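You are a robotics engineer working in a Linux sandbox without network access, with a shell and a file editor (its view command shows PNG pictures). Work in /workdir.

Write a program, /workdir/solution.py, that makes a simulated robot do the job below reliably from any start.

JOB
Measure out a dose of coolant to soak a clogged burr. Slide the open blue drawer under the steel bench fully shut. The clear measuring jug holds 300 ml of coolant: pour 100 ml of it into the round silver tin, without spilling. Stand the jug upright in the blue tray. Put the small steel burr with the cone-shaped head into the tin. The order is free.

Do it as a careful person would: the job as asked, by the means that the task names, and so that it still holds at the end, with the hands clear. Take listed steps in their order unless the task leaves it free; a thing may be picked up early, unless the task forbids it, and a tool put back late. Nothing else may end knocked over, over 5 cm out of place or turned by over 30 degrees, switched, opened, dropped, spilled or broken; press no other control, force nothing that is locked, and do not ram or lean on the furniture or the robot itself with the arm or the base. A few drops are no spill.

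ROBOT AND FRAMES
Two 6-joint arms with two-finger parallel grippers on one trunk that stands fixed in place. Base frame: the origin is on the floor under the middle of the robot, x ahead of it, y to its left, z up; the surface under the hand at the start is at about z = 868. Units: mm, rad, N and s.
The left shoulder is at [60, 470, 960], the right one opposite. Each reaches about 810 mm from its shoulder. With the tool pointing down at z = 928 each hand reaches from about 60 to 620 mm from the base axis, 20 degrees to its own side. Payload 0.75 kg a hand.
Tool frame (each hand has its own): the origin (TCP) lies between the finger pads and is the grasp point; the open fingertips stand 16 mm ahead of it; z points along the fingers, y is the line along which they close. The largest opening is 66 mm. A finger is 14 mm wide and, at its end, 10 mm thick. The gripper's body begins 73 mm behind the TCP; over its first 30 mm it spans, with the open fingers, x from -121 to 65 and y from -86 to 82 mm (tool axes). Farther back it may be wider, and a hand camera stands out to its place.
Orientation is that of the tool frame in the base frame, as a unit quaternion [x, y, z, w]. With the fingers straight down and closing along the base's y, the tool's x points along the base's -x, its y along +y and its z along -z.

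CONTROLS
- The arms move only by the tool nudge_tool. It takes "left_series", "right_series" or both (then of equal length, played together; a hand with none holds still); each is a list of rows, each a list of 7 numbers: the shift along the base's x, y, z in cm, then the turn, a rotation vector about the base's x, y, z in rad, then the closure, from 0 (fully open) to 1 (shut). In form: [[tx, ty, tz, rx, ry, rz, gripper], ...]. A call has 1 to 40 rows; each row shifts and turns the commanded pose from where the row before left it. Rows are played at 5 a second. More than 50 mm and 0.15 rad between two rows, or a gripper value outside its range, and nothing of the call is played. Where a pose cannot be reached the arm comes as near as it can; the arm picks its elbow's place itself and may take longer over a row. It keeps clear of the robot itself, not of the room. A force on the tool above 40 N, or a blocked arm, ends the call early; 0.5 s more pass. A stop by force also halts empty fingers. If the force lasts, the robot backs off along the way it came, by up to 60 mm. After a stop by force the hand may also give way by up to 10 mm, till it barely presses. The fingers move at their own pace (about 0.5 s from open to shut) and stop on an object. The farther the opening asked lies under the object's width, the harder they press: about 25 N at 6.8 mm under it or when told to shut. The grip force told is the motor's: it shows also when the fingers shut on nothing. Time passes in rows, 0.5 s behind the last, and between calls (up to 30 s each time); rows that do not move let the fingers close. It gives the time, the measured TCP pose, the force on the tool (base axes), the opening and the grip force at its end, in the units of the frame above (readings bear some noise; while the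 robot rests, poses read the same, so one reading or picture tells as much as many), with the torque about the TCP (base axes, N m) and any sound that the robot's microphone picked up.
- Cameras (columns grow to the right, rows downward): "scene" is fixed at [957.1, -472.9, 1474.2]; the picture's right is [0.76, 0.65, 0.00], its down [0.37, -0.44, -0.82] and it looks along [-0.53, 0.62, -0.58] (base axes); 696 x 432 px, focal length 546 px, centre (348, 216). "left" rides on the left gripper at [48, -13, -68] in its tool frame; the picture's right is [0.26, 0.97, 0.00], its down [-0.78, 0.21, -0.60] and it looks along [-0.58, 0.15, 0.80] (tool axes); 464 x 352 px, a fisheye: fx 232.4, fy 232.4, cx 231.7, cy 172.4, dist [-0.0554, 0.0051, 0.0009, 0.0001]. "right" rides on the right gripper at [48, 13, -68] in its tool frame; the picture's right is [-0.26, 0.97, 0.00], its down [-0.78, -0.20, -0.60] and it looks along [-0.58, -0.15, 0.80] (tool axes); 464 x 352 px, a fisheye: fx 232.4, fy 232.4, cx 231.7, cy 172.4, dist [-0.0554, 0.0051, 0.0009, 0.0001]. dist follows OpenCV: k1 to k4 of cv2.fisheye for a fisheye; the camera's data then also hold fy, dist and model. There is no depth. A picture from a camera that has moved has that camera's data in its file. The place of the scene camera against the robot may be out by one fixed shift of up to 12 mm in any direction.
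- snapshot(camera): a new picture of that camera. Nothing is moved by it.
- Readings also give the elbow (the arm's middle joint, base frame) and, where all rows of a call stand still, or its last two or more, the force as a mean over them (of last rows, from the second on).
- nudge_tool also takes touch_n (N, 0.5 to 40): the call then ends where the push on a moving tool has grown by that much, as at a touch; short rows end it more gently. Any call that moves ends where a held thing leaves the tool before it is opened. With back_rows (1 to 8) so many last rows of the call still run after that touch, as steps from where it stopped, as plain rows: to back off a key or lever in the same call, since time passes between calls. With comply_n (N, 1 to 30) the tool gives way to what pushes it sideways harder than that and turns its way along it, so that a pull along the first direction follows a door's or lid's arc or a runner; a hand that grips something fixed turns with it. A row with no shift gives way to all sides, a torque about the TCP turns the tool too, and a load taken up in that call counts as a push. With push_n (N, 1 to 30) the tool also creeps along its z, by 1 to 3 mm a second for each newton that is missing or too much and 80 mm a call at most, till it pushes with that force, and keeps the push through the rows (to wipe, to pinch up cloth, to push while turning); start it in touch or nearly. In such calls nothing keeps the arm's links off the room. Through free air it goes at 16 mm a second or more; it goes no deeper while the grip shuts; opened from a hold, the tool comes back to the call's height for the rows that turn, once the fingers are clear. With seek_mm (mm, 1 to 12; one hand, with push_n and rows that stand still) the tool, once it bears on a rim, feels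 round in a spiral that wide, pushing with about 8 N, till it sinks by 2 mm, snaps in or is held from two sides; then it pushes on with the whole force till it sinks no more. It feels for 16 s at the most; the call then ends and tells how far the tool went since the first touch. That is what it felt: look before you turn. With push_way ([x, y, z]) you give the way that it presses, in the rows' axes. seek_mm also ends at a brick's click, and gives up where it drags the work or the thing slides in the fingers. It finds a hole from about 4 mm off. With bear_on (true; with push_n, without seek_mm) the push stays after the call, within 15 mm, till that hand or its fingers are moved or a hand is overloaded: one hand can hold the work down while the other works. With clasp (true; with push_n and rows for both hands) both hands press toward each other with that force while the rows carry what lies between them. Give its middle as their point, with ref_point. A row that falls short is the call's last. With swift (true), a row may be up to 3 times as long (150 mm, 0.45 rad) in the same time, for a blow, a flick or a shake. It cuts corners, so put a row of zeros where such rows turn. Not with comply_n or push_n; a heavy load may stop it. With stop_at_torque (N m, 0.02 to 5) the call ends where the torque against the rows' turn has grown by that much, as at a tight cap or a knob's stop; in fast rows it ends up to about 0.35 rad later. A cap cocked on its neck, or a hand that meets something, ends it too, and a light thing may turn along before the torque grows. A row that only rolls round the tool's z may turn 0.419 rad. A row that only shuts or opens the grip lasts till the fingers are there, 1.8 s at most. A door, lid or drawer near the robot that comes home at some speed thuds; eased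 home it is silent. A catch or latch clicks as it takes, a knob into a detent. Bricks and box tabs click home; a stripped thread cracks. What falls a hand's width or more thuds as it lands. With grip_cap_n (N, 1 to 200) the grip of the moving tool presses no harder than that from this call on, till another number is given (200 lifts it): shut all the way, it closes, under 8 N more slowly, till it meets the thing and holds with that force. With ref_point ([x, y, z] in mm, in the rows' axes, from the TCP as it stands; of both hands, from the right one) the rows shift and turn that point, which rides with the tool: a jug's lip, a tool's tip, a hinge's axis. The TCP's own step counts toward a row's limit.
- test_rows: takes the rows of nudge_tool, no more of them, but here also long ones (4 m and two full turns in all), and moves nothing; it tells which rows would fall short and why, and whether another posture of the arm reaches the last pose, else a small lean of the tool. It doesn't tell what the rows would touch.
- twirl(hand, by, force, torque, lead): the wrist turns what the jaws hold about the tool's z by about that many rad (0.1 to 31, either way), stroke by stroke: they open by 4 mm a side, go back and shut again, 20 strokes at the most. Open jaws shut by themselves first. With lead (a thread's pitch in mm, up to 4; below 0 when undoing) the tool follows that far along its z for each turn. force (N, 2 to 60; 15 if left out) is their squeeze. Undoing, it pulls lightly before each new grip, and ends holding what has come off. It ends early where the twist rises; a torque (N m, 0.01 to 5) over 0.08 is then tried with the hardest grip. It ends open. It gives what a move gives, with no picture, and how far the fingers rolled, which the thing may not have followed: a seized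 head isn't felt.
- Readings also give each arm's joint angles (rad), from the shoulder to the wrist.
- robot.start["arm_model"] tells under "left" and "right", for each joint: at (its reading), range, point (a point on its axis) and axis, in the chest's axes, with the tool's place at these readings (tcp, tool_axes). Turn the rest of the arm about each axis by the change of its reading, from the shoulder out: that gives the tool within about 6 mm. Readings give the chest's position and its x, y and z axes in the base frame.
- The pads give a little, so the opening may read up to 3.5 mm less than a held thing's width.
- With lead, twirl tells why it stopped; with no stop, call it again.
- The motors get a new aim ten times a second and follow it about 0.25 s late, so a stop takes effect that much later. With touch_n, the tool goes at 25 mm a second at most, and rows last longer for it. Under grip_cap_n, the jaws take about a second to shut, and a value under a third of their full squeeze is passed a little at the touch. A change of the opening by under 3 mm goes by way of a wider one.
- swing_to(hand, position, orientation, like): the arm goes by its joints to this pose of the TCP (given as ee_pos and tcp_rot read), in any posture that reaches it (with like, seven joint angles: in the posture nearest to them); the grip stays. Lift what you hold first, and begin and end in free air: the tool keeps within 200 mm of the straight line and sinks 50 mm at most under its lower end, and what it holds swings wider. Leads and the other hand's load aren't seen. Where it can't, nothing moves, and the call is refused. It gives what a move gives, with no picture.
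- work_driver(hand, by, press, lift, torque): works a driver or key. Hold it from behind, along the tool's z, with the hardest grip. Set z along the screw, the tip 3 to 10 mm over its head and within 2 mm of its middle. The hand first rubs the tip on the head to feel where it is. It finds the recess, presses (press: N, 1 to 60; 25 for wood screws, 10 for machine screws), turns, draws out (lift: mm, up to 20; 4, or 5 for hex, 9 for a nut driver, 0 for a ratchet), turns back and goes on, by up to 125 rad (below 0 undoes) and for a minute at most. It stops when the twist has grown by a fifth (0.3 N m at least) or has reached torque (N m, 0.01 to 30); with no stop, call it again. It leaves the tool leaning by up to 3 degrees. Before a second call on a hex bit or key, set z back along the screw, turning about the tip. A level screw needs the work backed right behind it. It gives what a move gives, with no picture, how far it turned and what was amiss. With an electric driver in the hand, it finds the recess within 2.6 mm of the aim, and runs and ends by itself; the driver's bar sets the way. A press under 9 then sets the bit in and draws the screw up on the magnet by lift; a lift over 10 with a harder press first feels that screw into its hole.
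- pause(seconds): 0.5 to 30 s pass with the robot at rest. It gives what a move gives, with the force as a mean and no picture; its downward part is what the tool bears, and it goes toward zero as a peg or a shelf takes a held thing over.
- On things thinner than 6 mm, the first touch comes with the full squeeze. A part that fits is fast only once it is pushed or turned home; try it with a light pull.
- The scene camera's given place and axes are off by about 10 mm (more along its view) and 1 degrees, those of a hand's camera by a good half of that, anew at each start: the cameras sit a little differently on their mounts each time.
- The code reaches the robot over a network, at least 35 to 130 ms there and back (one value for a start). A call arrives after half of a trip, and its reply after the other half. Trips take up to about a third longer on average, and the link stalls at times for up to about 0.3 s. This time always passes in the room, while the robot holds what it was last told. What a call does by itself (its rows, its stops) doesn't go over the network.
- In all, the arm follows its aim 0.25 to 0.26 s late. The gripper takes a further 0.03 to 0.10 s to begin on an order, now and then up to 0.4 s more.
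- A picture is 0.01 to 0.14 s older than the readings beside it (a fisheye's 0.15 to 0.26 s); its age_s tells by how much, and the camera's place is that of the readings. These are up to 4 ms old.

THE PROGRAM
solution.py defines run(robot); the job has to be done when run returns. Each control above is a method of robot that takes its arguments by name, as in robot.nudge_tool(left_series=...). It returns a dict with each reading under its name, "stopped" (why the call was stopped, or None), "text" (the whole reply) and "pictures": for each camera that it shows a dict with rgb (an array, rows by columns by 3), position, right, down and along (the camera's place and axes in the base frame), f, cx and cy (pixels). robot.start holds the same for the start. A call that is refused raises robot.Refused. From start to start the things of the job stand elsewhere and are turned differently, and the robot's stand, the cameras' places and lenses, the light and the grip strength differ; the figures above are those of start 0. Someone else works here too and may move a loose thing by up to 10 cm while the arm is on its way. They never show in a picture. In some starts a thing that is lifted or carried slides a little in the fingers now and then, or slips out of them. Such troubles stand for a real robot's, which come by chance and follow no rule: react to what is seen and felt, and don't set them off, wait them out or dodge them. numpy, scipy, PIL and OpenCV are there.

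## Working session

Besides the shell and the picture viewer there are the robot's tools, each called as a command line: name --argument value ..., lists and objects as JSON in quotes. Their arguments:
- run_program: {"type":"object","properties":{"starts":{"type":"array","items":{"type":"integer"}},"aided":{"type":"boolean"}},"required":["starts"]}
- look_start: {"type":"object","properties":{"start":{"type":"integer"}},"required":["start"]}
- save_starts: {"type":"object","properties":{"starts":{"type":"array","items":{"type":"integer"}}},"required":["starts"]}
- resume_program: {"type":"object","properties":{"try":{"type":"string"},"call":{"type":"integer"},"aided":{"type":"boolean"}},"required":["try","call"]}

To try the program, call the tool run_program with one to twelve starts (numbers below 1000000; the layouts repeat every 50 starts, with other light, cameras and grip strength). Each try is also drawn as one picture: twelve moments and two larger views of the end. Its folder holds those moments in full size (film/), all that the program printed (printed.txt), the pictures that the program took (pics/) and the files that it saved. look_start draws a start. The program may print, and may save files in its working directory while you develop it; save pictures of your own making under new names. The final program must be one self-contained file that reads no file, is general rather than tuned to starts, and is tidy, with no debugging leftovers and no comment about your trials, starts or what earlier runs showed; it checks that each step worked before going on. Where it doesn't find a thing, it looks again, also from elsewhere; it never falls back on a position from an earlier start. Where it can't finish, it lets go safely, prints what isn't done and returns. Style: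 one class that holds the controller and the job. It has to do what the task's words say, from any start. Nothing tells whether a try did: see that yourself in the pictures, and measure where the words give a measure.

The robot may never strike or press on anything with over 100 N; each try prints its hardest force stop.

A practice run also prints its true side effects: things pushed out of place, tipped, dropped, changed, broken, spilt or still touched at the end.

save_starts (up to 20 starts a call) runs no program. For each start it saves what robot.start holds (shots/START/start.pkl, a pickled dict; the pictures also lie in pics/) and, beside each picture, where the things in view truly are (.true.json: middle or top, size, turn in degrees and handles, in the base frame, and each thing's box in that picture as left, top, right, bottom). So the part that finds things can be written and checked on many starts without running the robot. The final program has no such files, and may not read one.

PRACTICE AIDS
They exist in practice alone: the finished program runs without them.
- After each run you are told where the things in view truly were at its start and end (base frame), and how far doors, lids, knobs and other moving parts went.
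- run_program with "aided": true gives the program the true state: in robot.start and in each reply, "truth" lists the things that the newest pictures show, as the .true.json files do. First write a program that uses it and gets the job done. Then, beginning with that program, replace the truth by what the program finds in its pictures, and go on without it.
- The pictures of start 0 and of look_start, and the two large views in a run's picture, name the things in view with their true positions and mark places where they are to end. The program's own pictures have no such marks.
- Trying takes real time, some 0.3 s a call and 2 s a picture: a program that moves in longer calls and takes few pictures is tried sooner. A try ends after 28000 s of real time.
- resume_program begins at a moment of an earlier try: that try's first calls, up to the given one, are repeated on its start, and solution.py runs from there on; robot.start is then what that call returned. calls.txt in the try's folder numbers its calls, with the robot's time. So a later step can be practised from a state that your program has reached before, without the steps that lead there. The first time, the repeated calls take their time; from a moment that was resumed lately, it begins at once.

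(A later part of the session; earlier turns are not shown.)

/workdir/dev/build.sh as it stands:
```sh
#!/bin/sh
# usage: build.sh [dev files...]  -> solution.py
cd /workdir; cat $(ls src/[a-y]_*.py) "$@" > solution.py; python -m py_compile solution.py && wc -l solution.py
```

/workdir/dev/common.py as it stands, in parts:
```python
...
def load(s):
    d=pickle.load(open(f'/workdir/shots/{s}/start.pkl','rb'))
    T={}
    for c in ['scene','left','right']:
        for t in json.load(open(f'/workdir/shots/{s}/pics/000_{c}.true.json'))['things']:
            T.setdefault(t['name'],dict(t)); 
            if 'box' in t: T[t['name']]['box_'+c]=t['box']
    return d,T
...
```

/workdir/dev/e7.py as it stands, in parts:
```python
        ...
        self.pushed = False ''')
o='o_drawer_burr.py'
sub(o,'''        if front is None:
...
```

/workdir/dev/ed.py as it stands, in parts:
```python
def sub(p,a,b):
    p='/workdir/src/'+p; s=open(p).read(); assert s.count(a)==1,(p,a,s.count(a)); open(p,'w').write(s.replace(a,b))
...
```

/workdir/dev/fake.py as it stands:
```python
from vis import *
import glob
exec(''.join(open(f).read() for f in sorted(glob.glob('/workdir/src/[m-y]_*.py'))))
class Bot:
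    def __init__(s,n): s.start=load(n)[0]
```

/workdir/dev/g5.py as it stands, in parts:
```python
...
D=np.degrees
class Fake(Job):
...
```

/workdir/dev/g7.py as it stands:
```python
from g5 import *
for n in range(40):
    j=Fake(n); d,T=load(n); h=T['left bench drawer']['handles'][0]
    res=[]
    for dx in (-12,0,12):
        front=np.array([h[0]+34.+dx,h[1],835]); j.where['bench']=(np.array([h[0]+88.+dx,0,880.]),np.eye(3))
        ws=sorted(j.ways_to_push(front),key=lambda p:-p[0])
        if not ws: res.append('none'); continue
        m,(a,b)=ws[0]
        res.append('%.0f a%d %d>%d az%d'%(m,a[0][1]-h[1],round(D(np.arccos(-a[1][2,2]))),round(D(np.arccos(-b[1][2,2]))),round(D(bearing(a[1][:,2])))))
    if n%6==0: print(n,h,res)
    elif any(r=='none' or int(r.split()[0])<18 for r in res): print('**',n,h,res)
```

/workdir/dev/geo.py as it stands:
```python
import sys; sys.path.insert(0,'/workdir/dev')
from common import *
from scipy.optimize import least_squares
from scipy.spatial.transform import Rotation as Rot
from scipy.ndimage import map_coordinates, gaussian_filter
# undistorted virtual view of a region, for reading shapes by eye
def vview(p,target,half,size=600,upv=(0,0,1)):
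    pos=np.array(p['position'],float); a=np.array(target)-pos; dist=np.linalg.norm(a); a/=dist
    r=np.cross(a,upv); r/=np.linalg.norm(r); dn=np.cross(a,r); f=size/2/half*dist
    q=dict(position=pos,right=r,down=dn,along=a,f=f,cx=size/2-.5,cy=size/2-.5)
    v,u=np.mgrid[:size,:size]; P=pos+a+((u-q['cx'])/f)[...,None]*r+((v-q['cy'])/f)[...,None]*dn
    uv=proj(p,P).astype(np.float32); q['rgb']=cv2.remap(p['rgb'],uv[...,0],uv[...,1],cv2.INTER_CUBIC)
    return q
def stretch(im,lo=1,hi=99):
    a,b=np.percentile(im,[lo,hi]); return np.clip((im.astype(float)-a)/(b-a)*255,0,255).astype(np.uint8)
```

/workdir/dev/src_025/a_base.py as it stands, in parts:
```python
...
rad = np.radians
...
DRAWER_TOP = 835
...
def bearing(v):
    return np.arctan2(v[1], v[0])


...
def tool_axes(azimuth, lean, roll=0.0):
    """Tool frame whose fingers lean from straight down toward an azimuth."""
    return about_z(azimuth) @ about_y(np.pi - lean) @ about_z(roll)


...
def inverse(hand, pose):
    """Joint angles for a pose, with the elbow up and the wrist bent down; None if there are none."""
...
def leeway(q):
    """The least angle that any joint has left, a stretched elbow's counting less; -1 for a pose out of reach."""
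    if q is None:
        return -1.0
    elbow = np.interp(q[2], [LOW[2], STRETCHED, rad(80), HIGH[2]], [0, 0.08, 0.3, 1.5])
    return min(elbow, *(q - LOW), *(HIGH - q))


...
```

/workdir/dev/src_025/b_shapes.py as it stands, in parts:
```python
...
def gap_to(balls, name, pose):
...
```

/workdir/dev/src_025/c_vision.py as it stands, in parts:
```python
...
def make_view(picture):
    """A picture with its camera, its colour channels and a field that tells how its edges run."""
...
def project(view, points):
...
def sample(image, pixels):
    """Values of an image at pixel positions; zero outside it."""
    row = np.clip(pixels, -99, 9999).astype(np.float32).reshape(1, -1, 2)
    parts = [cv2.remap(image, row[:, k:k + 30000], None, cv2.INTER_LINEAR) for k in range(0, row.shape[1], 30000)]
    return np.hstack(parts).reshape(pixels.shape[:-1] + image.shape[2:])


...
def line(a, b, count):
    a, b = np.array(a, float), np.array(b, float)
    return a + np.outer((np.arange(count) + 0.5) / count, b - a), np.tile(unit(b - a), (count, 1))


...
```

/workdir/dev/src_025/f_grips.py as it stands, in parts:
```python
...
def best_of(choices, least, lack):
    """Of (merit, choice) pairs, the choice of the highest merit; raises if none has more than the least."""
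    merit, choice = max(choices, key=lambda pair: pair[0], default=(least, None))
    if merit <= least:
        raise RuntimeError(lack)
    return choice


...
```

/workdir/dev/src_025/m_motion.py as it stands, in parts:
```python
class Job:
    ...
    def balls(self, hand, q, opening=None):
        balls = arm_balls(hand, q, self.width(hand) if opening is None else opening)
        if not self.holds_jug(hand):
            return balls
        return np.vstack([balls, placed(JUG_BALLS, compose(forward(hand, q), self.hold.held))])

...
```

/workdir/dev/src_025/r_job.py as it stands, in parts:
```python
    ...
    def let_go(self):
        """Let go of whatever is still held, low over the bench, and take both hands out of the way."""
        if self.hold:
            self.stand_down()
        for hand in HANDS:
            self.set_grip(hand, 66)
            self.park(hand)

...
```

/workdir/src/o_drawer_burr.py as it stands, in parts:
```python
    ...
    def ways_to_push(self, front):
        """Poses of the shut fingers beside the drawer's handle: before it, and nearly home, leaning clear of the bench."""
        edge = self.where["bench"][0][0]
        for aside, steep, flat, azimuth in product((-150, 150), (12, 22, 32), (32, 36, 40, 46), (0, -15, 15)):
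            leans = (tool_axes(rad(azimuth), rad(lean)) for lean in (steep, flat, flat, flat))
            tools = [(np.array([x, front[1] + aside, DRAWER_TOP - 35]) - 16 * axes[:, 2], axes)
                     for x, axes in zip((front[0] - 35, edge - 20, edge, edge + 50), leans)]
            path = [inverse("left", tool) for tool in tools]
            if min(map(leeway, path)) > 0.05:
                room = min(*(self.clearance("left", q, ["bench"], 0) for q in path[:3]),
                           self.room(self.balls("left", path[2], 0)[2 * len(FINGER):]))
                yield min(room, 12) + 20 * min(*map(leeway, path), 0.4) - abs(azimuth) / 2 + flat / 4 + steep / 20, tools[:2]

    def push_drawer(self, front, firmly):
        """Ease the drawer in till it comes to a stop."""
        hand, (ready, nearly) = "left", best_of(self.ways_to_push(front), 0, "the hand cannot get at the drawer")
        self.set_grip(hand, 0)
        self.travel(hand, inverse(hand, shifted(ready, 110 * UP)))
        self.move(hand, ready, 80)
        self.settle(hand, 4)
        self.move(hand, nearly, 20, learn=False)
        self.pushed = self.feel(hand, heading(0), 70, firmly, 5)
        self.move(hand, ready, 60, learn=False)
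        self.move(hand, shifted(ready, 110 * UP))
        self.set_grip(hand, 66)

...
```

```bash
cd /workdir/dev; python - <<'E'
from g5 import *
j=Fake(14); print({k:(v[0].round(),round(D(bearing(v[1][:,0])))) for k,v in j.where.items()})
front=np.array([296.,100,835]); edge=350
for aside in (-150,150):
  for steep,flat in ((12,46),(22,46),(22,40),(32,46)):
    leans = (tool_axes(0, rad(lean)) for lean in (steep, flat, flat, flat))
    tools = [(np.array([x, front[1] + aside, DRAWER_TOP - 35]) - 16 * axes[:, 2], axes) for x, axes in zip((front[0] - 35, edge - 20, edge, edge + 50), leans)]
    path = [inverse("left", tool) for tool in tools]
    print(aside,steep,flat,np.round([leeway(q) for q in path],2).tolist(),[{k:round(gap_to(j.balls('left',q,0),k,v)) for k,v in j.where.items() if k!='bench'} for q in path[:3] if q is not None])
E
```

```text
{'bench': (array([350.,   0., 880.]), 0), 'tin': (array([ 546., -328.,  880.]), 0), 'jug': (array([406., -88., 880.]), 77), 'tray': (array([517., 276., 880.]), -5)}
-150 12 46 [0.16, 0.2, 0.18, 0.13] [{'tin': 274, 'jug': 2, 'tray': 141}, {'tin': 290, 'jug': 23, 'tray': 135}, {'tin': 274, 'jug': 4, 'tray': 129}]
-150 22 46 [0.19, 0.2, 0.18, 0.13] [{'tin': 292, 'jug': 26, 'tray': 149}, {'tin': 290, 'jug': 23, 'tray': 135}, {'tin': 274, 'jug': 4, 'tray': 129}]
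-150 22 40 [0.19, 0.19, 0.17, 0.11] [{'tin': 292, 'jug': 26, 'tray': 149}, {'tin': 279, 'jug': 8, 'tray': 133}, {'tin': 267, 'jug': -11, 'tray': 128}]
-150 32 46 [0.22, 0.2, 0.18, 0.13] [{'tin': 312, 'jug': 52, 'tray': 158}, {'tin': 290, 'jug': 23, 'tray': 135}, {'tin': 274, 'jug': 4, 'tray': 129}]
150 12 46 [0.22, 0.12, 0.16, 0.27] [{'tin': 525, 'jug': 216, 'tray': -13}, {'tin': 518, 'jug': 211, 'tray': -15}, {'tin': 509, 'jug': 198, 'tray': -35}]
150 22 46 [0.14, 0.12, 0.16, 0.27] [{'tin': 535, 'jug': 227, 'tray': 1}, {'tin': 518, 'jug': 211, 'tray': -15}, {'tin': 509, 'jug': 198, 'tray': -35}]
150 22 40 [0.14, 0.15, 0.19, 0.31] [{'tin': 535, 'jug': 227, 'tray': 1}, {'tin': 514, 'jug': 205, 'tray': -15}, {'tin': 505, 'jug': 192, 'tray': -35}]
150 32 46 [0.09, 0.12, 0.16, 0.27] [{'tin': 544, 'jug': 242, 'tray': 23}, {'tin': 518, 'jug': 211, 'tray': -15}, {'tin': 509, 'jug': 198, 'tray': -35}]
```

```bash
cd /workdir/dev; python - <<'E'
from vis import *
L=pickle.load(open('../runs/024_start2/log.pkl','rb'))
ims=[]
for e in L:
    if e['n'] in (25,42):
        v=make_view(e['pic']); 
        xs,ys=np.meshgrid(np.arange(420,200,-0.5),np.arange(420,-120,-0.5),indexing='ij')
        P=np.stack([xs,ys,0*xs+800],-1); im=sample(v['rgb'],project(v,P)).copy()
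        for y in range(-100,401,50): cv2.line(im,(int((420-y)*2),0),(int((420-y)*2),12),(255,255,0),1); cv2.putText(im,str(y),(int((420-y)*2)-10,25),0,0.4,(255,255,0))
        ims.append(im)
cv2.imwrite('a.png',np.vstack(ims)[...,::-1])
E
```

```text
(no output)
```

View /workdir/dev/a.png

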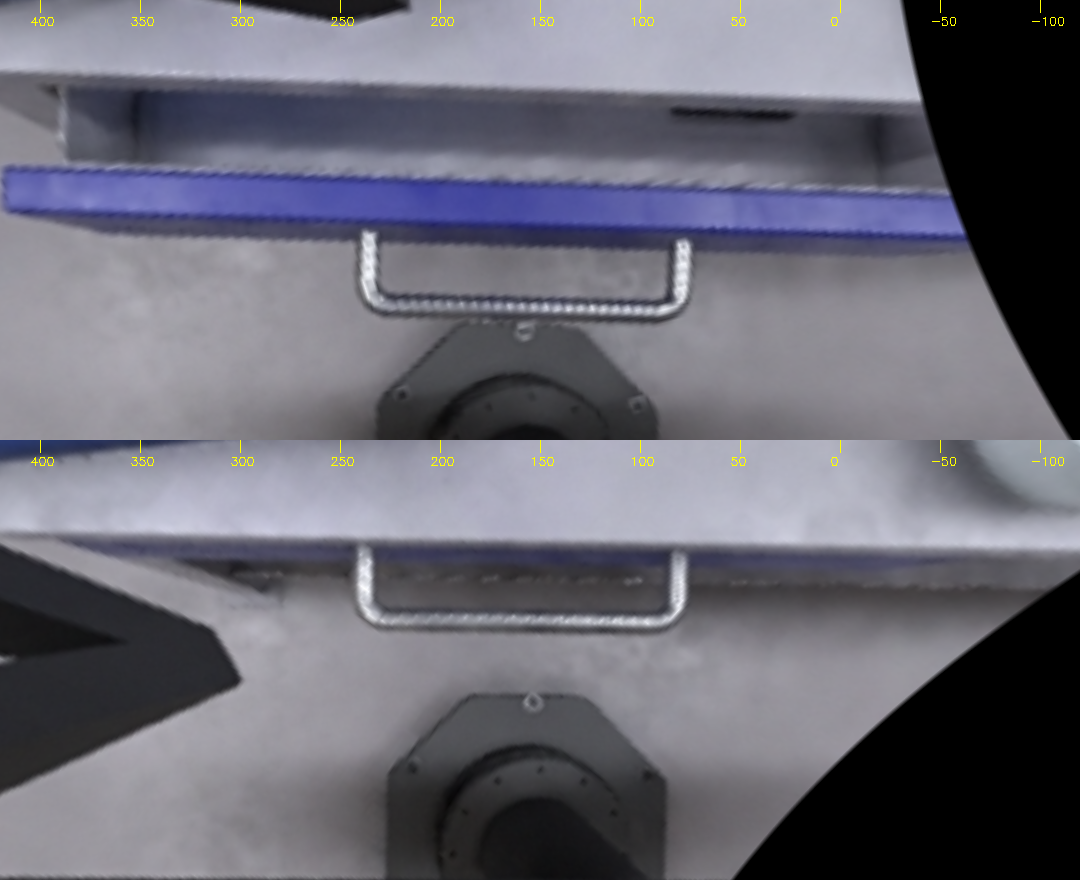

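```bash
cd /workdir/dev; cat > e_tmp.py <<'E'
from ed import *
sub('o_drawer_burr.py','(32, 36, 40, 46)','(32, 38, 45, 54)')
sub('o_drawer_burr.py','yield min(room, 12) + 20 * min(*map(leeway, path), 0.4) - abs(azimuth) / 2 + flat / 4 + steep / 20, tools[:2]','''leaning = steep / 20 - abs(flat - 45) / 4 - abs(azimuth) / 2
                yield min(room, 12) + 20 * min(*map(leeway, path), 0.4) + leaning, tools[:2]''')
sub('o_drawer_burr.py','best_of(self.ways_to_push(front), 0,','best_of(self.ways_to_push(front), -20,')
sub('r_job.py','"""Let go of whatever is still held, low over the bench, and take both hands out of the way."""','"""Stand the jug down if it is still held, and take both hands out of the way."""')
E
python e_tmp.py; sed -i 's/int(r.split()\[0\])<18/int(r.split()[0])<10/' g7.py; python g7.py;  (python g5.py $(seq 0 19) > /tmp/g5a.txt & python g5.py $(seq 20 39) > /tmp/g5b.txt; wait); cat /tmp/g5a.txt /tmp/g5b.txt | cut -c1-230
```

```text
0 [262.0, 200.0, 800.0] ['21 a-150 12>45 az0', '21 a-150 12>45 az0', '21 a-150 22>45 az0']
6 [312.0, 200.0, 800.0] ['21 a-150 22>45 az0', '22 a-150 32>45 az0', '21 a-150 32>45 az0']
12 [262.0, 200.0, 800.0] ['21 a-150 12>45 az0', '21 a-150 12>45 az0', '21 a-150 22>45 az0']
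** 17 [212.0, 200.0, 800.0] ['0 a-150 12>32 az0', '2 a-150 22>32 az0', '9 a-150 22>32 az0']
18 [262.0, 150.0, 800.0] ['19 a-150 12>45 az0', '18 a-150 12>45 az0', '18 a-150 22>45 az0']
24 [312.0, 200.0, 800.0] ['21 a-150 22>45 az0', '22 a-150 32>45 az0', '21 a-150 32>45 az0']
30 [262.0, 200.0, 800.0] ['21 a-150 12>45 az0', '21 a-150 12>45 az0', '21 a-150 22>45 az0']
36 [312.0, 150.0, 800.0] ['18 a-150 22>45 az0', '18 a-150 32>45 az0', '18 a-150 32>45 az0']
0 L50h~ 10.0/65 ~(110,-19,-180) R50h 11.3/79 >(204,-275,-96) H8 b11.2 POUR 70/20 q62 >(110,10,180) H8 b11.2 L50h 10.9/76 >(285,328,-165) H6 b10.9 room61 5s/1
1 R55r~ 10.0/63 ~(110,-110,-72) R50h 10.8/78 >(84,-384,-79) b10.8 POUR 70/0 q83 >(110,-50,168) H4 b10.7 L50h 11.6/71 >(169,183,-169) H6 b11.5 room61 9s/5
2 R45r~ 8.8/76 ~(110,-79,168) R50h 10.7/83 >(177,-350,-95) H8 b10.6 POUR 65/8 q60 >(110,10,180) H8 b11.2 L50h 10.9/76 >(233,321,-143) H6 b11.2 room61 14s/10
3 R55r~ 10.0/62 ~(139,-140,-180) R50h 10.2/98 >(121,-436,-106) H8 b10.1 POUR 60/4 q59 >(110,10,180) H9 b11.8 L50h 11.6/69 >(270,243,-169) H6 b11.5 room61 4s/1
4 R45r~ 9.9/60 ~(140,-110,-167) R50h 9.4/108 >(170,-405,-91) H5 b11.5 X327,-221 POUR 70/4 q63 >(110,-20,180) H9 b10.6 L50h 11.6/66 >(216,234,-141) H7 b11.5 room61 4s/1
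5 R50h 11.1/91 >(91,-338,-78) H4 b11.5 POUR 70/0 q62 >(80,-20,180) H4 b11.6 L50h 11.8/63 >(192,263,-158) H8 b11.8 room67 2s/1
6 R60r~ 10.9/46 ~(107,37,-35) L55r~ 9.9/63 ~(80,39,-108) R50h 11.6/85 >(118,-236,-92) H9 b11.5 POUR 65/16 q59 >(110,40,-167) H8 b11.9 L50h 11.6/63 >(192,355,145) H8 b11.6 room68 19s/12
7 R50h 12.2/76 >(158,-346,-84) H5 b12.1 X308,-156 POUR 70/4 q63 >(110,-20,180) H5 b10.7 L50h 11.6/66 >(238,233,114) H7 b11.7 room67 3s/1
8 R55r~ 9.8/54 ~(110,-19,-108) R50h 11.2/89 >(144,-342,-94) H7 b11.1 POUR 70/12 q61 >(110,10,180) H5 b12.2 L50h 11.6/69 >(288,347,-174) H6 b11.8 room68 9s/6
9 R55r~ 10.9/42 ~(88,-127,-80) R50h 10.7/82 >(177,-358,-111) H5 b10.6 POUR 65/20 q59 >(110,10,180) H8 b11.8 L50h 11.6/69 >(174,250,176) H6 b11.5 room61 8s/5
10 R60r~ 10.8/50 ~(188,-249,79) R45r~ 7.3/98 ~(140,-260,156) R50h 8.4/109 >(128,-212,-73) b10.9 POUR 70/8 q59 >(110,70,-167) H4 b11.9 L50h 10.4/81 >(195,379,149) H7 b10.3 room68 12s/7
11 R45r~ 9.6/64 ~(110,-110,-12) R45r~ 8.9/67 ~(110,-80,-108) R50h 10.3/97 >(143,-389,-95) H7 b10.2 POUR 70/8 q59 >(110,10,180) H10 b11.8 L50h 11.6/69 >(202,330,-150) H8 b11.6 room68 14s/7
12 R50h 11.8/72 >(179,-322,-102) H9 b11.8 POUR 60/12 q59 >(110,-20,180) H8 b10.6 L50h 11.6/66 >(210,219,-162) H6 b11.5 room61 3s/1
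13 R60r~ 11.0/45 ~(91,-135,73) R45r~ 9.0/76 ~(80,-169,156) R50h 10.7/83 >(137,-394,-110) H9 b11.9 POUR 70/20 q61 >(80,10,180) H8 b12.1 L50h 11.8/65 >(284,223,174) H6 b11.9 room47 13s/5
14 L50h~ 9.9/65 ~(109,-20,180) R50h 11.3/79 >(184,-449,-97) H9 b11.2 POUR 70/4 q59 >(110,10,180) H9 b11.2 L50h 10.9/76 >(167,276,-155) H6 b10.9 room61 5s/2
15 R50h 12.2/67 >(113,-362,-79) H5 b12.1 POUR 70/0 q74 >(110,-20,180) H5 b10.6 L50h 11.6/66 >(200,244,-153) H7 b11.5 room61 3s/1
16 R55r~ 9.7/67 ~(140,-260,-84) R50h 9.6/90 >(95,-241,-64) b9.8 POUR 70/0 q63 >(110,10,180) H2 b11.9 L50h 10.9/76 >(223,349,-123) H8 b10.9 room60 5s/1
17 L50h 11.0/95 >(110,10,180) b10.9 R50h 11.4/75 >(139,-309,-70) H4 b11.5 X300,-86 POUR 70/0 q75 >(140,10,180) H5 b11.0 L50h 10.7/79 >(156,277,-172) H6 b10.6 room68 4s/1
18 L45r~ 9.5/68 ~(110,39,-144) R50h 11.2/92 >(172,-482,-112) H8 b11.1 POUR 60/4 q60 >(110,10,180) H8 b11.2 L50h 10.9/76 >(211,328,-160) H6 b10.9 room61 6s/2
19 R60r~ 11.1/38 ~(95,23,-146) R50h 10.7/96 >(148,-234,-102) H8 b10.6 POUR 55/16 q60 >(110,40,-167) H8 b11.2 L50h 11.0/71 >(214,382,-156) H7 b10.9 room68 5s/1
20 R50h 10.8/90 >(141,-345,-100) H7 b10.7 POUR 65/12 q60 >(110,10,180) H5 b12.0 X306,-169 L50h 11.6/69 >(261,232,125) H6 b11.8 room61 3s/1
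21 R50h~ 9.9/63 ~(140,-19,-167) R50h 11.1/87 >(103,-273,-68) H3 b11.7 POUR 70/0 q66 >(110,-20,180) H3 b11.4 L50h 11.6/66 >(246,258,-163) H7 b11.6 room68 4s/1
22 L62h~ 9.4/85 ~(110,-50,168) R50h 12.0/66 >(109,-334,-83) H4 b12.1 POUR 70/4 q61 >(110,10,180) H5 b11.8 L50h 11.6/69 >(250,316,151) H7 b11.5 room61 6s/2
23 R50h 11.1/74 >(200,-342,-94) H8 b11.1 POUR 70/12 q59 >(110,10,180) H8 b11.2 L50h 10.9/76 >(314,325,148) H7 b10.9 X313,325 room61 4s/2
24 R60r~ 11.0/46 ~(127,-20,-124) R50h 11.1/93 >(131,-341,-89) H8 b11.0 POUR 70/8 q60 >(110,10,180) H5 b11.8 L50h 11.6/69 >(337,281,146) H9 b11.9 X337,281 room46 6s/2
25 R45r~ 9.1/67 ~(110,-79,-168) R50h 10.3/99 >(106,-351,-96) H8 b11.6 POUR 60/4 q60 >(110,10,180) H4 b11.9 L50h 11.6/69 >(166,292,140) H8 b11.5 room68 5s/1
26 L50h~ 10.4/58 ~(109,-50,168) R50h 12.0/66 >(145,-331,-93) H8 b12.0 POUR 70/12 q59 >(110,10,180) H4 b12.2 X308,-153 L50h 11.6/69 >(267,210,114) H7 b11.6 room60 7s/3
27 R45r~ 8.0/80 ~(140,-169,-120) R50h 8.3/117 >(182,-510,-105) H7 b10.0 POUR 70/4 q59 >(110,-80,156) H9 b10.9 L50h 11.7/73 >(252,177,130) H7 b11.6 room68 6s/2
28 R50h 10.9/89 >(174,-342,-109) H8 b10.8 POUR 65/20 q59 >(80,10,180) H8 b11.5 L50h 11.2/74 >(186,241,-148) H7 b11.1 room60 2s/1
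29 L50h~ 10.1/62 ~(110,-50,168) R50h 12.0/66 >(170,-345,-115) H8 b12.0 POUR 60/20 q58 >(80,10,180) H8 b11.5 L50h 11.2/74 >(189,285,112) H7 b11.4 room67 10s/6
30 L50h~ 9.8/75 ~(110,-20,180) R50h 11.3/79 >(178,-348,-111) H8 b11.2 POUR 55/12 q60 >(110,10,180) H8 b11.2 L50h 10.9/76 >(211,399,155) H6 b10.9 room68 5s/2
31 R45r~ 9.6/65 ~(80,-79,-84) R50h 9.8/96 >(188,-324,-92) H7 b10.0 POUR 70/12 q61 >(110,10,180) H8 b11.2 L50h 10.9/76 >(297,260,110) H6 b11.1 room61 15s/10
32 R50h 10.2/98 >(180,-406,-122) H7 b10.1 POUR 60/20 q58 >(80,-20,180) H8 b10.8 L50h 11.8/63 >(178,282,-173) H7 b11.8 room68 3s/1
33 R50h 11.9/74 >(111,-331,-83) H4 b11.9 POUR 70/4 q60 >(80,-20,180) H4 b11.6 L50h 11.8/63 >(219,200,-172) H6 b11.8 room68 3s/1
34 R45r~ 8.1/87 ~(110,-110,-72) R50h 10.8/78 >(103,-428,-87) H7 b10.9 POUR 70/0 q80 >(110,10,180) H5 b11.2 L50h 10.9/76 >(293,234,-165) H6 b11.6 room68 8s/4
35 R50h 10.7/91 >(169,-371,-87) H6 b11.6 X301,-145 POUR 70/4 q61 >(110,-50,168) H5 b10.9 X321,-178 L50h 11.6/71 >(235,252,-141) H8 b11.5 room60 3s/1
36 R72h~ 11.1/49 ~(133,-82,151) R45r~ 9.2/68 ~(109,-79,-167) R50h 10.3/99 >(125,-379,-89) H4 b12.1 POUR 70/4 q59 >(110,10,180) H5 b11.8 L50h 11.6/69 >(259,286,-172) H7 b11.8 room68 6s/1
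37 L72h~ 10.6/64 ~(109,-20,180) R50h 11.3/79 >(148,-337,-78) H5 b11.5 POUR 70/0 q60 >(110,10,180) H5 b11.3 L50h 10.9/76 >(236,260,-175) H6 b10.9 room61 4s/1
38 R45r~ 8.9/78 ~(110,-139,-84) R50h 9.7/94 >(190,-418,-104) H6 b9.6 POUR 65/8 q59 >(110,10,180) H8 b11.2 L50h 10.9/76 >(243,285,-149) H6 b11.3 room60 6s/3
39 R45r~ 9.3/70 ~(109,-200,156) R50h 9.0/101 >(200,-457,-103) H9 b10.1 POUR 70/8 q59 >(110,-20,180) H9 b10.6 L50h 11.6/66 >(286,256,177) H6 b11.7 room68 9s/4
```

```bash
cd /workdir; dev/build.sh dev/dbg.py dev/p5.py
```

```text
1757 solution.py
```

run_program --starts '[3,4,6,19,24,37,10,36,17,14,11,9]' --aided true

```text
start 3: the program ran to its end; ended at 507 s after 331 calls; force stops 0; side effects: none; picture: runs/026_start3/film.png
truly, at the start (base frame, mm): left bench drawer middle [491.0, 100.0, 780.0], slid to 60.0 (shut 0.0, open 360.0); measuring jug middle [637.0, -110.0, 952.0], turned 135.0 degrees; offcut tin middle [552.0, -318.0, 905.0], turned -86.0 degrees; raw tray top [670.0, 243.0, 884.0], turned 161.0 degrees; cone burr middle [513.0, -400.0, 885.0], turned -90.0 degrees; blue parts tray middle [670.0, 243.0, 900.0], turned 161.0 degrees; hex key middle [440.0, -30.0, 751.0], turned -90.0 degrees
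truly, at the end (base frame, mm): left bench drawer middle [551.0, 100.0, 780.0], slid to -0.0 (shut 0.0, open 360.0); measuring jug middle [657.0, 244.0, 956.0], turned -168.0 degrees; offcut tin middle [557.0, -318.0, 905.0], turned -89.0 degrees; raw tray top [670.0, 243.0, 884.0], turned 161.0 degrees
truly, parts that move: left bench drawer slides from 0 (shut) to 360 (open) mm: 60 at the start, -0 to 60 on the way, -0 at the end; right bench drawer slides from 0 (shut) to 360 (open) mm: 0 at the start, 0 to 0 on the way, 0 at the end; bleed button slides from 0 (shut) to 4 (open) mm: -0 at the start, -0 to -0 on the way, -0 at the end; main air valve turns from 0 (shut) to 90 (open) degrees: 0 at the start, 0 to 0 on the way, 0 at the end
TEXT 38 ['heard: thud']
Done; the tin holds about 100 ml.
279 trace lines; calls 331 pics 105 real 1574 s

start 4: the program ran to its end; ended at 440 s after 287 calls; force stops 0; side effects: none; picture: runs/026_start4/film.png
truly, at the start (base frame, mm): left bench drawer middle [441.0, 150.0, 780.0], slid to 60.0 (shut 0.0, open 360.0); measuring jug middle [583.0, -90.0, 952.0], turned 157.0 degrees; offcut tin middle [519.0, -284.0, 905.0], turned -86.0 degrees; raw tray top [581.0, 272.0, 884.0], turned 69.0 degrees; cone burr middle [463.0, -350.0, 885.0], turned -90.0 degrees; hex key middle [390.0, 20.0, 751.0], turned -90.0 degrees; blue parts tray middle [581.0, 272.0, 900.0], turned 69.0 degrees
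truly, at the end (base frame, mm): left bench drawer middle [501.0, 150.0, 780.0], slid to -0.0 (shut 0.0, open 360.0); measuring jug middle [570.0, 230.0, 956.0], turned -140.0 degrees; offcut tin middle [519.0, -284.0, 905.0], turned -86.0 degrees; raw tray top [581.0, 272.0, 884.0], turned 69.0 degrees; blue parts tray middle [581.0, 272.0, 900.0], turned 69.0 degrees; plug gauge middle [670.0, -525.0, 887.0], turned -70.0 degrees
truly, parts that move: left bench drawer slides from 0 (shut) to 360 (open) mm: 60 at the start, -0 to 60 on the way, -0 at the end; right bench drawer slides from 0 (shut) to 360 (open) mm: 0 at the start, 0 to 0 on the way, 0 at the end; near spindle switch turns from 0 (shut) to 80 (open) degrees: 0 at the start, 0 to 0 on the way, 0 at the end
STOPPED 69 nudge_tool stopped in row 11 (right hand): the held thing left the tool; the commanded pose is now the measured one
Done; the tin holds about 97 ml.
251 trace lines; calls 287 pics 85 real 1288 s

start 6: the program ran to its end; ended at 624 s after 374 calls; force stops 0; side effects: none; picture: runs/026_start6/film.png
truly, at the start (base frame, mm): left bench drawer middle [491.0, 200.0, 780.0], slid to 60.0 (shut 0.0, open 360.0); measuring jug middle [664.0, -44.0, 952.0], turned -9.0 degrees; offcut tin middle [503.0, -116.0, 905.0], turned 79.0 degrees; raw tray top [578.0, 370.0, 884.0], turned 135.0 degrees; cone burr middle [513.0, -300.0, 885.0], turned -90.0 degrees; blue parts tray middle [578.0, 370.0, 900.0], turned 135.0 degrees; hex key middle [440.0, 70.0, 751.0], turned -90.0 degrees
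truly, at the end (base frame, mm): left bench drawer middle [551.0, 200.0, 780.0], slid to -0.0 (shut 0.0, open 360.0); measuring jug middle [578.0, 373.0, 956.0], turned 154.0 degrees; offcut tin middle [503.0, -118.0, 905.0], turned 78.0 degrees; raw tray top [578.0, 370.0, 884.0], turned 135.0 degrees; blue parts tray middle [578.0, 370.0, 900.0], turned 135.0 degrees
truly, parts that move: left bench drawer slides from 0 (shut) to 360 (open) mm: 60 at the start, -0 to 60 on the way, -0 at the end; right bench drawer slides from 0 (shut) to 360 (open) mm: 0 at the start, 0 to 0 on the way, 0 at the end
Trouble in trying to pour the dose: the jug has slid far in the fingers
Done; the tin holds about 100 ml.
343 trace lines; calls 374 pics 108 real 1662 s

start 19: the program ran to its end; ended at 476 s after 287 calls; force stops 0; side effects: none; picture: runs/026_start19/film.png
truly, at the start (base frame, mm): left bench drawer middle [441.0, 200.0, 780.0], slid to 60.0 (shut 0.0, open 360.0); measuring jug middle [644.0, -30.0, 952.0], turned -90.0 degrees; offcut tin middle [504.0, -113.0, 905.0], turned 177.0 degrees; raw tray top [564.0, 382.0, 884.0], turned 34.0 degrees; cone burr middle [463.0, -300.0, 885.0], turned -90.0 degrees; hex key middle [390.0, 70.0, 751.0], turned -90.0 degrees
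truly, at the end (base frame, mm): left bench drawer middle [501.0, 200.0, 780.0], slid to -0.0 (shut 0.0, open 360.0); measuring jug middle [563.0, 370.0, 956.0], turned -175.0 degrees; offcut tin middle [504.0, -112.0, 905.0], turned 177.0 degrees; raw tray top [564.0, 382.0, 884.0], turned 34.0 degrees; blue parts tray middle [564.0, 382.0, 900.0], turned 34.0 degrees; plug gauge middle [670.0, -475.0, 887.0], turned -70.0 degrees; right bench drawer middle [500.0, -660.0, 780.0], slid to 0.0 (shut 0.0, open 360.0)
truly, parts that move: left bench drawer slides from 0 (shut) to 360 (open) mm: 60 at the start, -0 to 60 on the way, -0 at the end; right bench drawer slides from 0 (shut) to 360 (open) mm: 0 at the start, 0 to 0 on the way, 0 at the end; bleed button slides from 0 (shut) to 4 (open) mm: -0 at the start, -0 to -0 on the way, -0 at the end
Done; the tin holds about 98 ml.
254 trace lines; calls 287 pics 91 real 1352 s

start 24: the program ran to its end; ended at 462 s after 279 calls; force stops 0; side effects: none; picture: runs/026_start24/film.png
truly, at the start (base frame, mm): left bench drawer middle [491.0, 200.0, 780.0], slid to 60.0 (shut 0.0, open 360.0); measuring jug middle [653.0, -55.0, 952.0], turned -85.0 degrees; offcut tin middle [520.0, -220.0, 905.0], turned 3.0 degrees; raw tray top [718.0, 283.0, 884.0], turned -93.0 degrees; cone burr middle [513.0, -300.0, 885.0], turned -90.0 degrees; hex key middle [440.0, 70.0, 751.0], turned -90.0 degrees
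truly, at the end (base frame, mm): left bench drawer middle [551.0, 200.0, 780.0], slid to -0.0 (shut 0.0, open 360.0); measuring jug middle [737.0, 263.0, 956.0], turned 147.0 degrees; offcut tin middle [522.0, -219.0, 905.0], turned 4.0 degrees; raw tray top [718.0, 283.0, 884.0], turned -93.0 degrees
truly, parts that move: left bench drawer slides from 0 (shut) to 360 (open) mm: 60 at the start, -0 to 60 on the way, -0 at the end; right bench drawer slides from 0 (shut) to 360 (open) mm: 0 at the start, 0 to 0 on the way, 0 at the end; pressure knob turns from 0 (shut) to 160 (open) degrees: 120 at the start, 120 to 120 on the way, 120 at the end; main air valve turns from 0 (shut) to 90 (open) degrees: 0 at the start, 0 to 0 on the way, 0 at the end; bleed button slides from 0 (shut) to 4 (open) mm: -0 at the start, -0 to -0 on the way, -0 at the end
TEXT 36 ['heard: thud']
Done; the tin holds about 101 ml.
247 trace lines; calls 279 pics 87 real 1295 s

start 37: the program ran to its end; ended at 474 s after 293 calls; force stops 0; side effects: none; picture: runs/026_start37/film.png
truly, at the start (base frame, mm): left bench drawer middle [441.0, 150.0, 780.0], slid to 60.0 (shut 0.0, open 360.0); measuring jug middle [581.0, -52.0, 952.0], turned 164.0 degrees; offcut tin middle [475.0, -218.0, 905.0], turned -15.0 degrees; raw tray top [586.0, 260.0, 884.0], turned -25.0 degrees; cone burr middle [463.0, -350.0, 885.0], turned -90.0 degrees; hex key middle [390.0, 20.0, 751.0], turned -90.0 degrees; blue parts tray middle [586.0, 260.0, 900.0], turned -25.0 degrees
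truly, at the end (base frame, mm): left bench drawer middle [501.0, 150.0, 780.0], slid to -0.0 (shut 0.0, open 360.0); measuring jug middle [581.0, 229.0, 956.0], turned 179.0 degrees; offcut tin middle [475.0, -221.0, 905.0], turned -17.0 degrees; raw tray top [586.0, 260.0, 884.0], turned -25.0 degrees; blue parts tray middle [586.0, 260.0, 900.0], turned -25.0 degrees; plug gauge middle [670.0, -525.0, 887.0], turned -70.0 degrees
truly, parts that move: left bench drawer slides from 0 (shut) to 360 (open) mm: 60 at the start, -0 to 60 on the way, -0 at the end; right bench drawer slides from 0 (shut) to 360 (open) mm: 0 at the start, 0 to 0 on the way, 0 at the end
Done; the tin holds about 98 ml.
255 trace lines; calls 293 pics 90 real 1369 s

start 10: the program ran to its end; ended at 650 s after 369 calls; force stops 0; side effects: none; picture: runs/026_start10/film.png
truly, at the start (base frame, mm): left bench drawer middle [441.0, 250.0, 780.0], slid to 60.0 (shut 0.0, open 360.0); measuring jug middle [622.0, 3.0, 952.0], turned 12.0 degrees; offcut tin middle [433.0, -99.0, 905.0], turned -2.0 degrees; raw tray top [545.0, 379.0, 884.0], turned 149.0 degrees; cone burr middle [463.0, -250.0, 885.0], turned -90.0 degrees; blue parts tray middle [545.0, 379.0, 900.0], turned 149.0 degrees; hex key middle [390.0, 120.0, 751.0], turned -90.0 degrees
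truly, at the end (base frame, mm): left bench drawer middle [501.0, 250.0, 780.0], slid to -0.0 (shut 0.0, open 360.0); measuring jug middle [546.0, 377.0, 956.0], turned -180.0 degrees; offcut tin middle [421.0, -61.0, 905.0], turned -6.0 degrees; raw tray top [545.0, 379.0, 884.0], turned 149.0 degrees; blue parts tray middle [545.0, 379.0, 900.0], turned 149.0 degrees; right bench drawer middle [500.0, -610.0, 780.0], slid to 0.0 (shut 0.0, open 360.0); plug gauge middle [670.0, -425.0, 887.0], turned -70.0 degrees
truly, parts that move: left bench drawer slides from 0 (shut) to 360 (open) mm: 60 at the start, -0 to 60 on the way, -0 at the end; right bench drawer slides from 0 (shut) to 360 (open) mm: 0 at the start, 0 to 0 on the way, 0 at the end
Trouble in trying to stand the jug in the tray: the jug has slid far in the fingers
Done; the tin holds about 98 ml.
345 trace lines; calls 369 pics 96 real 1592 s

start 36: the program ran to its end; ended at 519 s after 331 calls; force stops 0; side effects: none; picture: runs/026_start36/film.png
truly, at the start (base frame, mm): left bench drawer middle [491.0, 150.0, 780.0], slid to 60.0 (shut 0.0, open 360.0); measuring jug middle [691.0, -85.0, 952.0], turned 173.0 degrees; offcut tin middle [519.0, -258.0, 905.0], turned -35.0 degrees; raw tray top [659.0, 286.0, 884.0], turned -162.0 degrees; cone burr middle [513.0, -350.0, 885.0], turned -90.0 degrees; hex key middle [440.0, 20.0, 751.0], turned -90.0 degrees
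truly, at the end (base frame, mm): left bench drawer middle [551.0, 150.0, 780.0], slid to -0.0 (shut 0.0, open 360.0); measuring jug middle [652.0, 282.0, 956.0], turned 178.0 degrees; offcut tin middle [520.0, -259.0, 905.0], turned -34.0 degrees; raw tray top [659.0, 286.0, 884.0], turned -162.0 degrees
truly, parts that move: left bench drawer slides from 0 (shut) to 360 (open) mm: 60 at the start, -0 to 60 on the way, -0 at the end; right bench drawer slides from 0 (shut) to 360 (open) mm: 0 at the start, 0 to 0 on the way, 0 at the end; main air valve turns from 0 (shut) to 90 (open) degrees: 0 at the start, 0 to 0 on the way, 0 at the end
Done; the tin holds about 102 ml.
282 trace lines; calls 331 pics 98 real 1401 s

start 17: the program ran to its end; ended at 490 s after 317 calls; force stops 4, the hardest at 69 N; side effects: none; picture: runs/026_start17/film.png
truly, at the start (base frame, mm): left bench drawer middle [391.0, 200.0, 780.0], slid to 60.0 (shut 0.0, open 360.0); measuring jug middle [461.0, -12.0, 952.0], turned 115.0 degrees; offcut tin middle [400.0, -194.0, 905.0], turned 21.0 degrees; raw tray top [456.0, 277.0, 884.0], turned 168.0 degrees; cone burr middle [413.0, -300.0, 885.0], turned -90.0 degrees; blue parts tray middle [456.0, 277.0, 900.0], turned 168.0 degrees
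truly, at the end (base frame, mm): left bench drawer middle [451.0, 200.0, 780.0], slid to -0.0 (shut 0.0, open 360.0); measuring jug middle [445.0, 272.0, 956.0], turned -162.0 degrees; offcut tin middle [397.0, -198.0, 905.0], turned 21.0 degrees; raw tray top [456.0, 277.0, 884.0], turned 168.0 degrees; blue parts tray middle [456.0, 277.0, 900.0], turned 168.0 degrees; plug gauge middle [620.0, -475.0, 887.0], turned -70.0 degrees; right bench drawer middle [451.0, -660.0, 780.0], slid to 0.0 (shut 0.0, open 360.0)
truly, parts that move: left bench drawer slides from 0 (shut) to 360 (open) mm: 60 at the start, -0 to 92.3 on the way, -0 at the end; right bench drawer slides from 0 (shut) to 360 (open) mm: 0 at the start, 0 to 0 on the way, 0 at the end
STOPPED 41 nudge_tool stopped in row 5 (left hand): the force on the tool passed its limit at 40 N (the readings are from after the stop); the commanded pose is now the measured one
STOPPED 43 nudge_tool stopped in row 4 (left hand): the force on the tool passed its limit at 40 N (the readings are from after the stop); the commanded pose is now the measured one
STOPPED 45 nudge_tool stopped in row 1 (left hand): the force on the tool passed its limit at 69 N (the readings are from after the stop); the commanded pose is now the measured one
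STOPPED 46 nudge_tool stopped in row 2 (left hand): the force on the tool passed its limit at 59 N (the readings are from after the stop); the commanded pose is now the measured one
TEXT 54 ["left hand out of reach, approached as far as the arm can: row 6 (row 6: the arm would meet the robot's body; short by 11.0 mm and 0.0 rad)"]
TEXT 69 ["left hand out of reach, approached as far as the arm can: row 13 (row 13: the arm would meet the robot's body; short by 6.0 mm and 0.017 rad)"]
Done; the tin holds about 97 ml.
273 trace lines; calls 317 pics 90 real 1328 s

start 14: the program ran to its end; ended at 464 s after 298 calls; force stops 0; side effects: none; picture: runs/026_start14/film.png
truly, at the start (base frame, mm): left bench drawer middle [441.0, 100.0, 780.0], slid to 60.0 (shut 0.0, open 360.0); measuring jug middle [409.0, -75.0, 952.0], turned 77.0 degrees; offcut tin middle [546.0, -328.0, 905.0], turned 94.0 degrees; raw tray top [517.0, 276.0, 884.0], turned -5.0 degrees; cone burr middle [463.0, -400.0, 885.0], turned -90.0 degrees; blue parts tray middle [517.0, 276.0, 900.0], turned -5.0 degrees; hex key middle [390.0, -30.0, 751.0], turned -90.0 degrees
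truly, at the end (base frame, mm): left bench drawer middle [501.0, 100.0, 780.0], slid to -0.0 (shut 0.0, open 360.0); measuring jug middle [519.0, 271.0, 956.0], turned -156.0 degrees; offcut tin middle [546.0, -328.0, 905.0], turned 94.0 degrees; raw tray top [517.0, 276.0, 884.0], turned -5.0 degrees; blue parts tray middle [517.0, 276.0, 900.0], turned -5.0 degrees; plug gauge middle [670.0, -575.0, 887.0], turned -70.0 degrees; index card middle [665.0, -320.0, 881.0], turned -96.0 degrees
truly, parts that move: left bench drawer slides from 0 (shut) to 360 (open) mm: 60 at the start, -0 to 60 on the way, -0 at the end; right bench drawer slides from 0 (shut) to 360 (open) mm: 0 at the start, 0 to 0 on the way, 0 at the end; near spindle switch turns from 0 (shut) to 80 (open) degrees: 0 at the start, 0 to 0 on the way, 0 at the end
Done; the tin holds about 102 ml.
258 trace lines; calls 298 pics 96 real 1344 s

start 11: the program ran to its end; ended at 632 s after 390 calls; force stops 0; side effects: none; picture: runs/026_start11/film.png
truly, at the start (base frame, mm): left bench drawer middle [491.0, 150.0, 780.0], slid to 60.0 (shut 0.0, open 360.0); measuring jug middle [597.0, -94.0, 952.0], turned 20.0 degrees; offcut tin middle [545.0, -268.0, 905.0], turned -67.0 degrees; raw tray top [602.0, 330.0, 884.0], turned 40.0 degrees; cone burr middle [513.0, -350.0, 885.0], turned -90.0 degrees; hex key middle [440.0, 20.0, 751.0], turned -90.0 degrees
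truly, at the end (base frame, mm): left bench drawer middle [551.0, 150.0, 780.0], slid to -0.0 (shut 0.0, open 360.0); measuring jug middle [580.0, 302.0, 956.0], turned -138.0 degrees; offcut tin middle [545.0, -268.0, 905.0], turned -65.0 degrees; raw tray top [602.0, 330.0, 884.0], turned 40.0 degrees; blue parts tray middle [602.0, 330.0, 900.0], turned 40.0 degrees
truly, parts that move: left bench drawer slides from 0 (shut) to 360 (open) mm: 60 at the start, -0 to 60 on the way, -0 at the end; right bench drawer slides from 0 (shut) to 360 (open) mm: 0 at the start, 0 to 0 on the way, 0 at the end
TEXT 35 ['heard: thud']
Trouble in trying to stand the jug in the tray: there is no free way for the jug
Done; the tin holds about 102 ml.
342 trace lines; calls 390 pics 112 real 1861 s

start 9: the program ran to its end; ended at 496 s after 282 calls; force stops 0; side effects: none; picture: runs/026_start9/film.png
truly, at the start (base frame, mm): left bench drawer middle [491.0, 200.0, 780.0], slid to 60.0 (shut 0.0, open 360.0); measuring jug middle [671.0, -66.0, 952.0], turned 5.0 degrees; offcut tin middle [598.0, -239.0, 905.0], turned -3.0 degrees; raw tray top [574.0, 250.0, 884.0], turned 146.0 degrees; cone burr middle [513.0, -300.0, 885.0], turned -90.0 degrees; hex key middle [440.0, 70.0, 751.0], turned -90.0 degrees; blue parts tray middle [574.0, 250.0, 900.0], turned 146.0 degrees
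truly, at the end (base frame, mm): left bench drawer middle [551.0, 200.0, 780.0], slid to -0.0 (shut 0.0, open 360.0); measuring jug middle [568.0, 240.0, 956.0], turned 175.0 degrees; offcut tin middle [591.0, -242.0, 905.0], turned -8.0 degrees; raw tray top [574.0, 250.0, 884.0], turned 146.0 degrees; blue parts tray middle [574.0, 250.0, 900.0], turned 146.0 degrees
truly, parts that move: left bench drawer slides from 0 (shut) to 360 (open) mm: 60 at the start, -0 to 60 on the way, -0 at the end; right bench drawer slides from 0 (shut) to 360 (open) mm: 0 at the start, 0 to 0 on the way, 0 at the end; near spindle switch turns from 0 (shut) to 80 (open) degrees: 0 at the start, 0 to 0 on the way, 0 at the end
Done; the tin holds about 98 ml.
269 trace lines; calls 282 pics 81 real 1388 s
```

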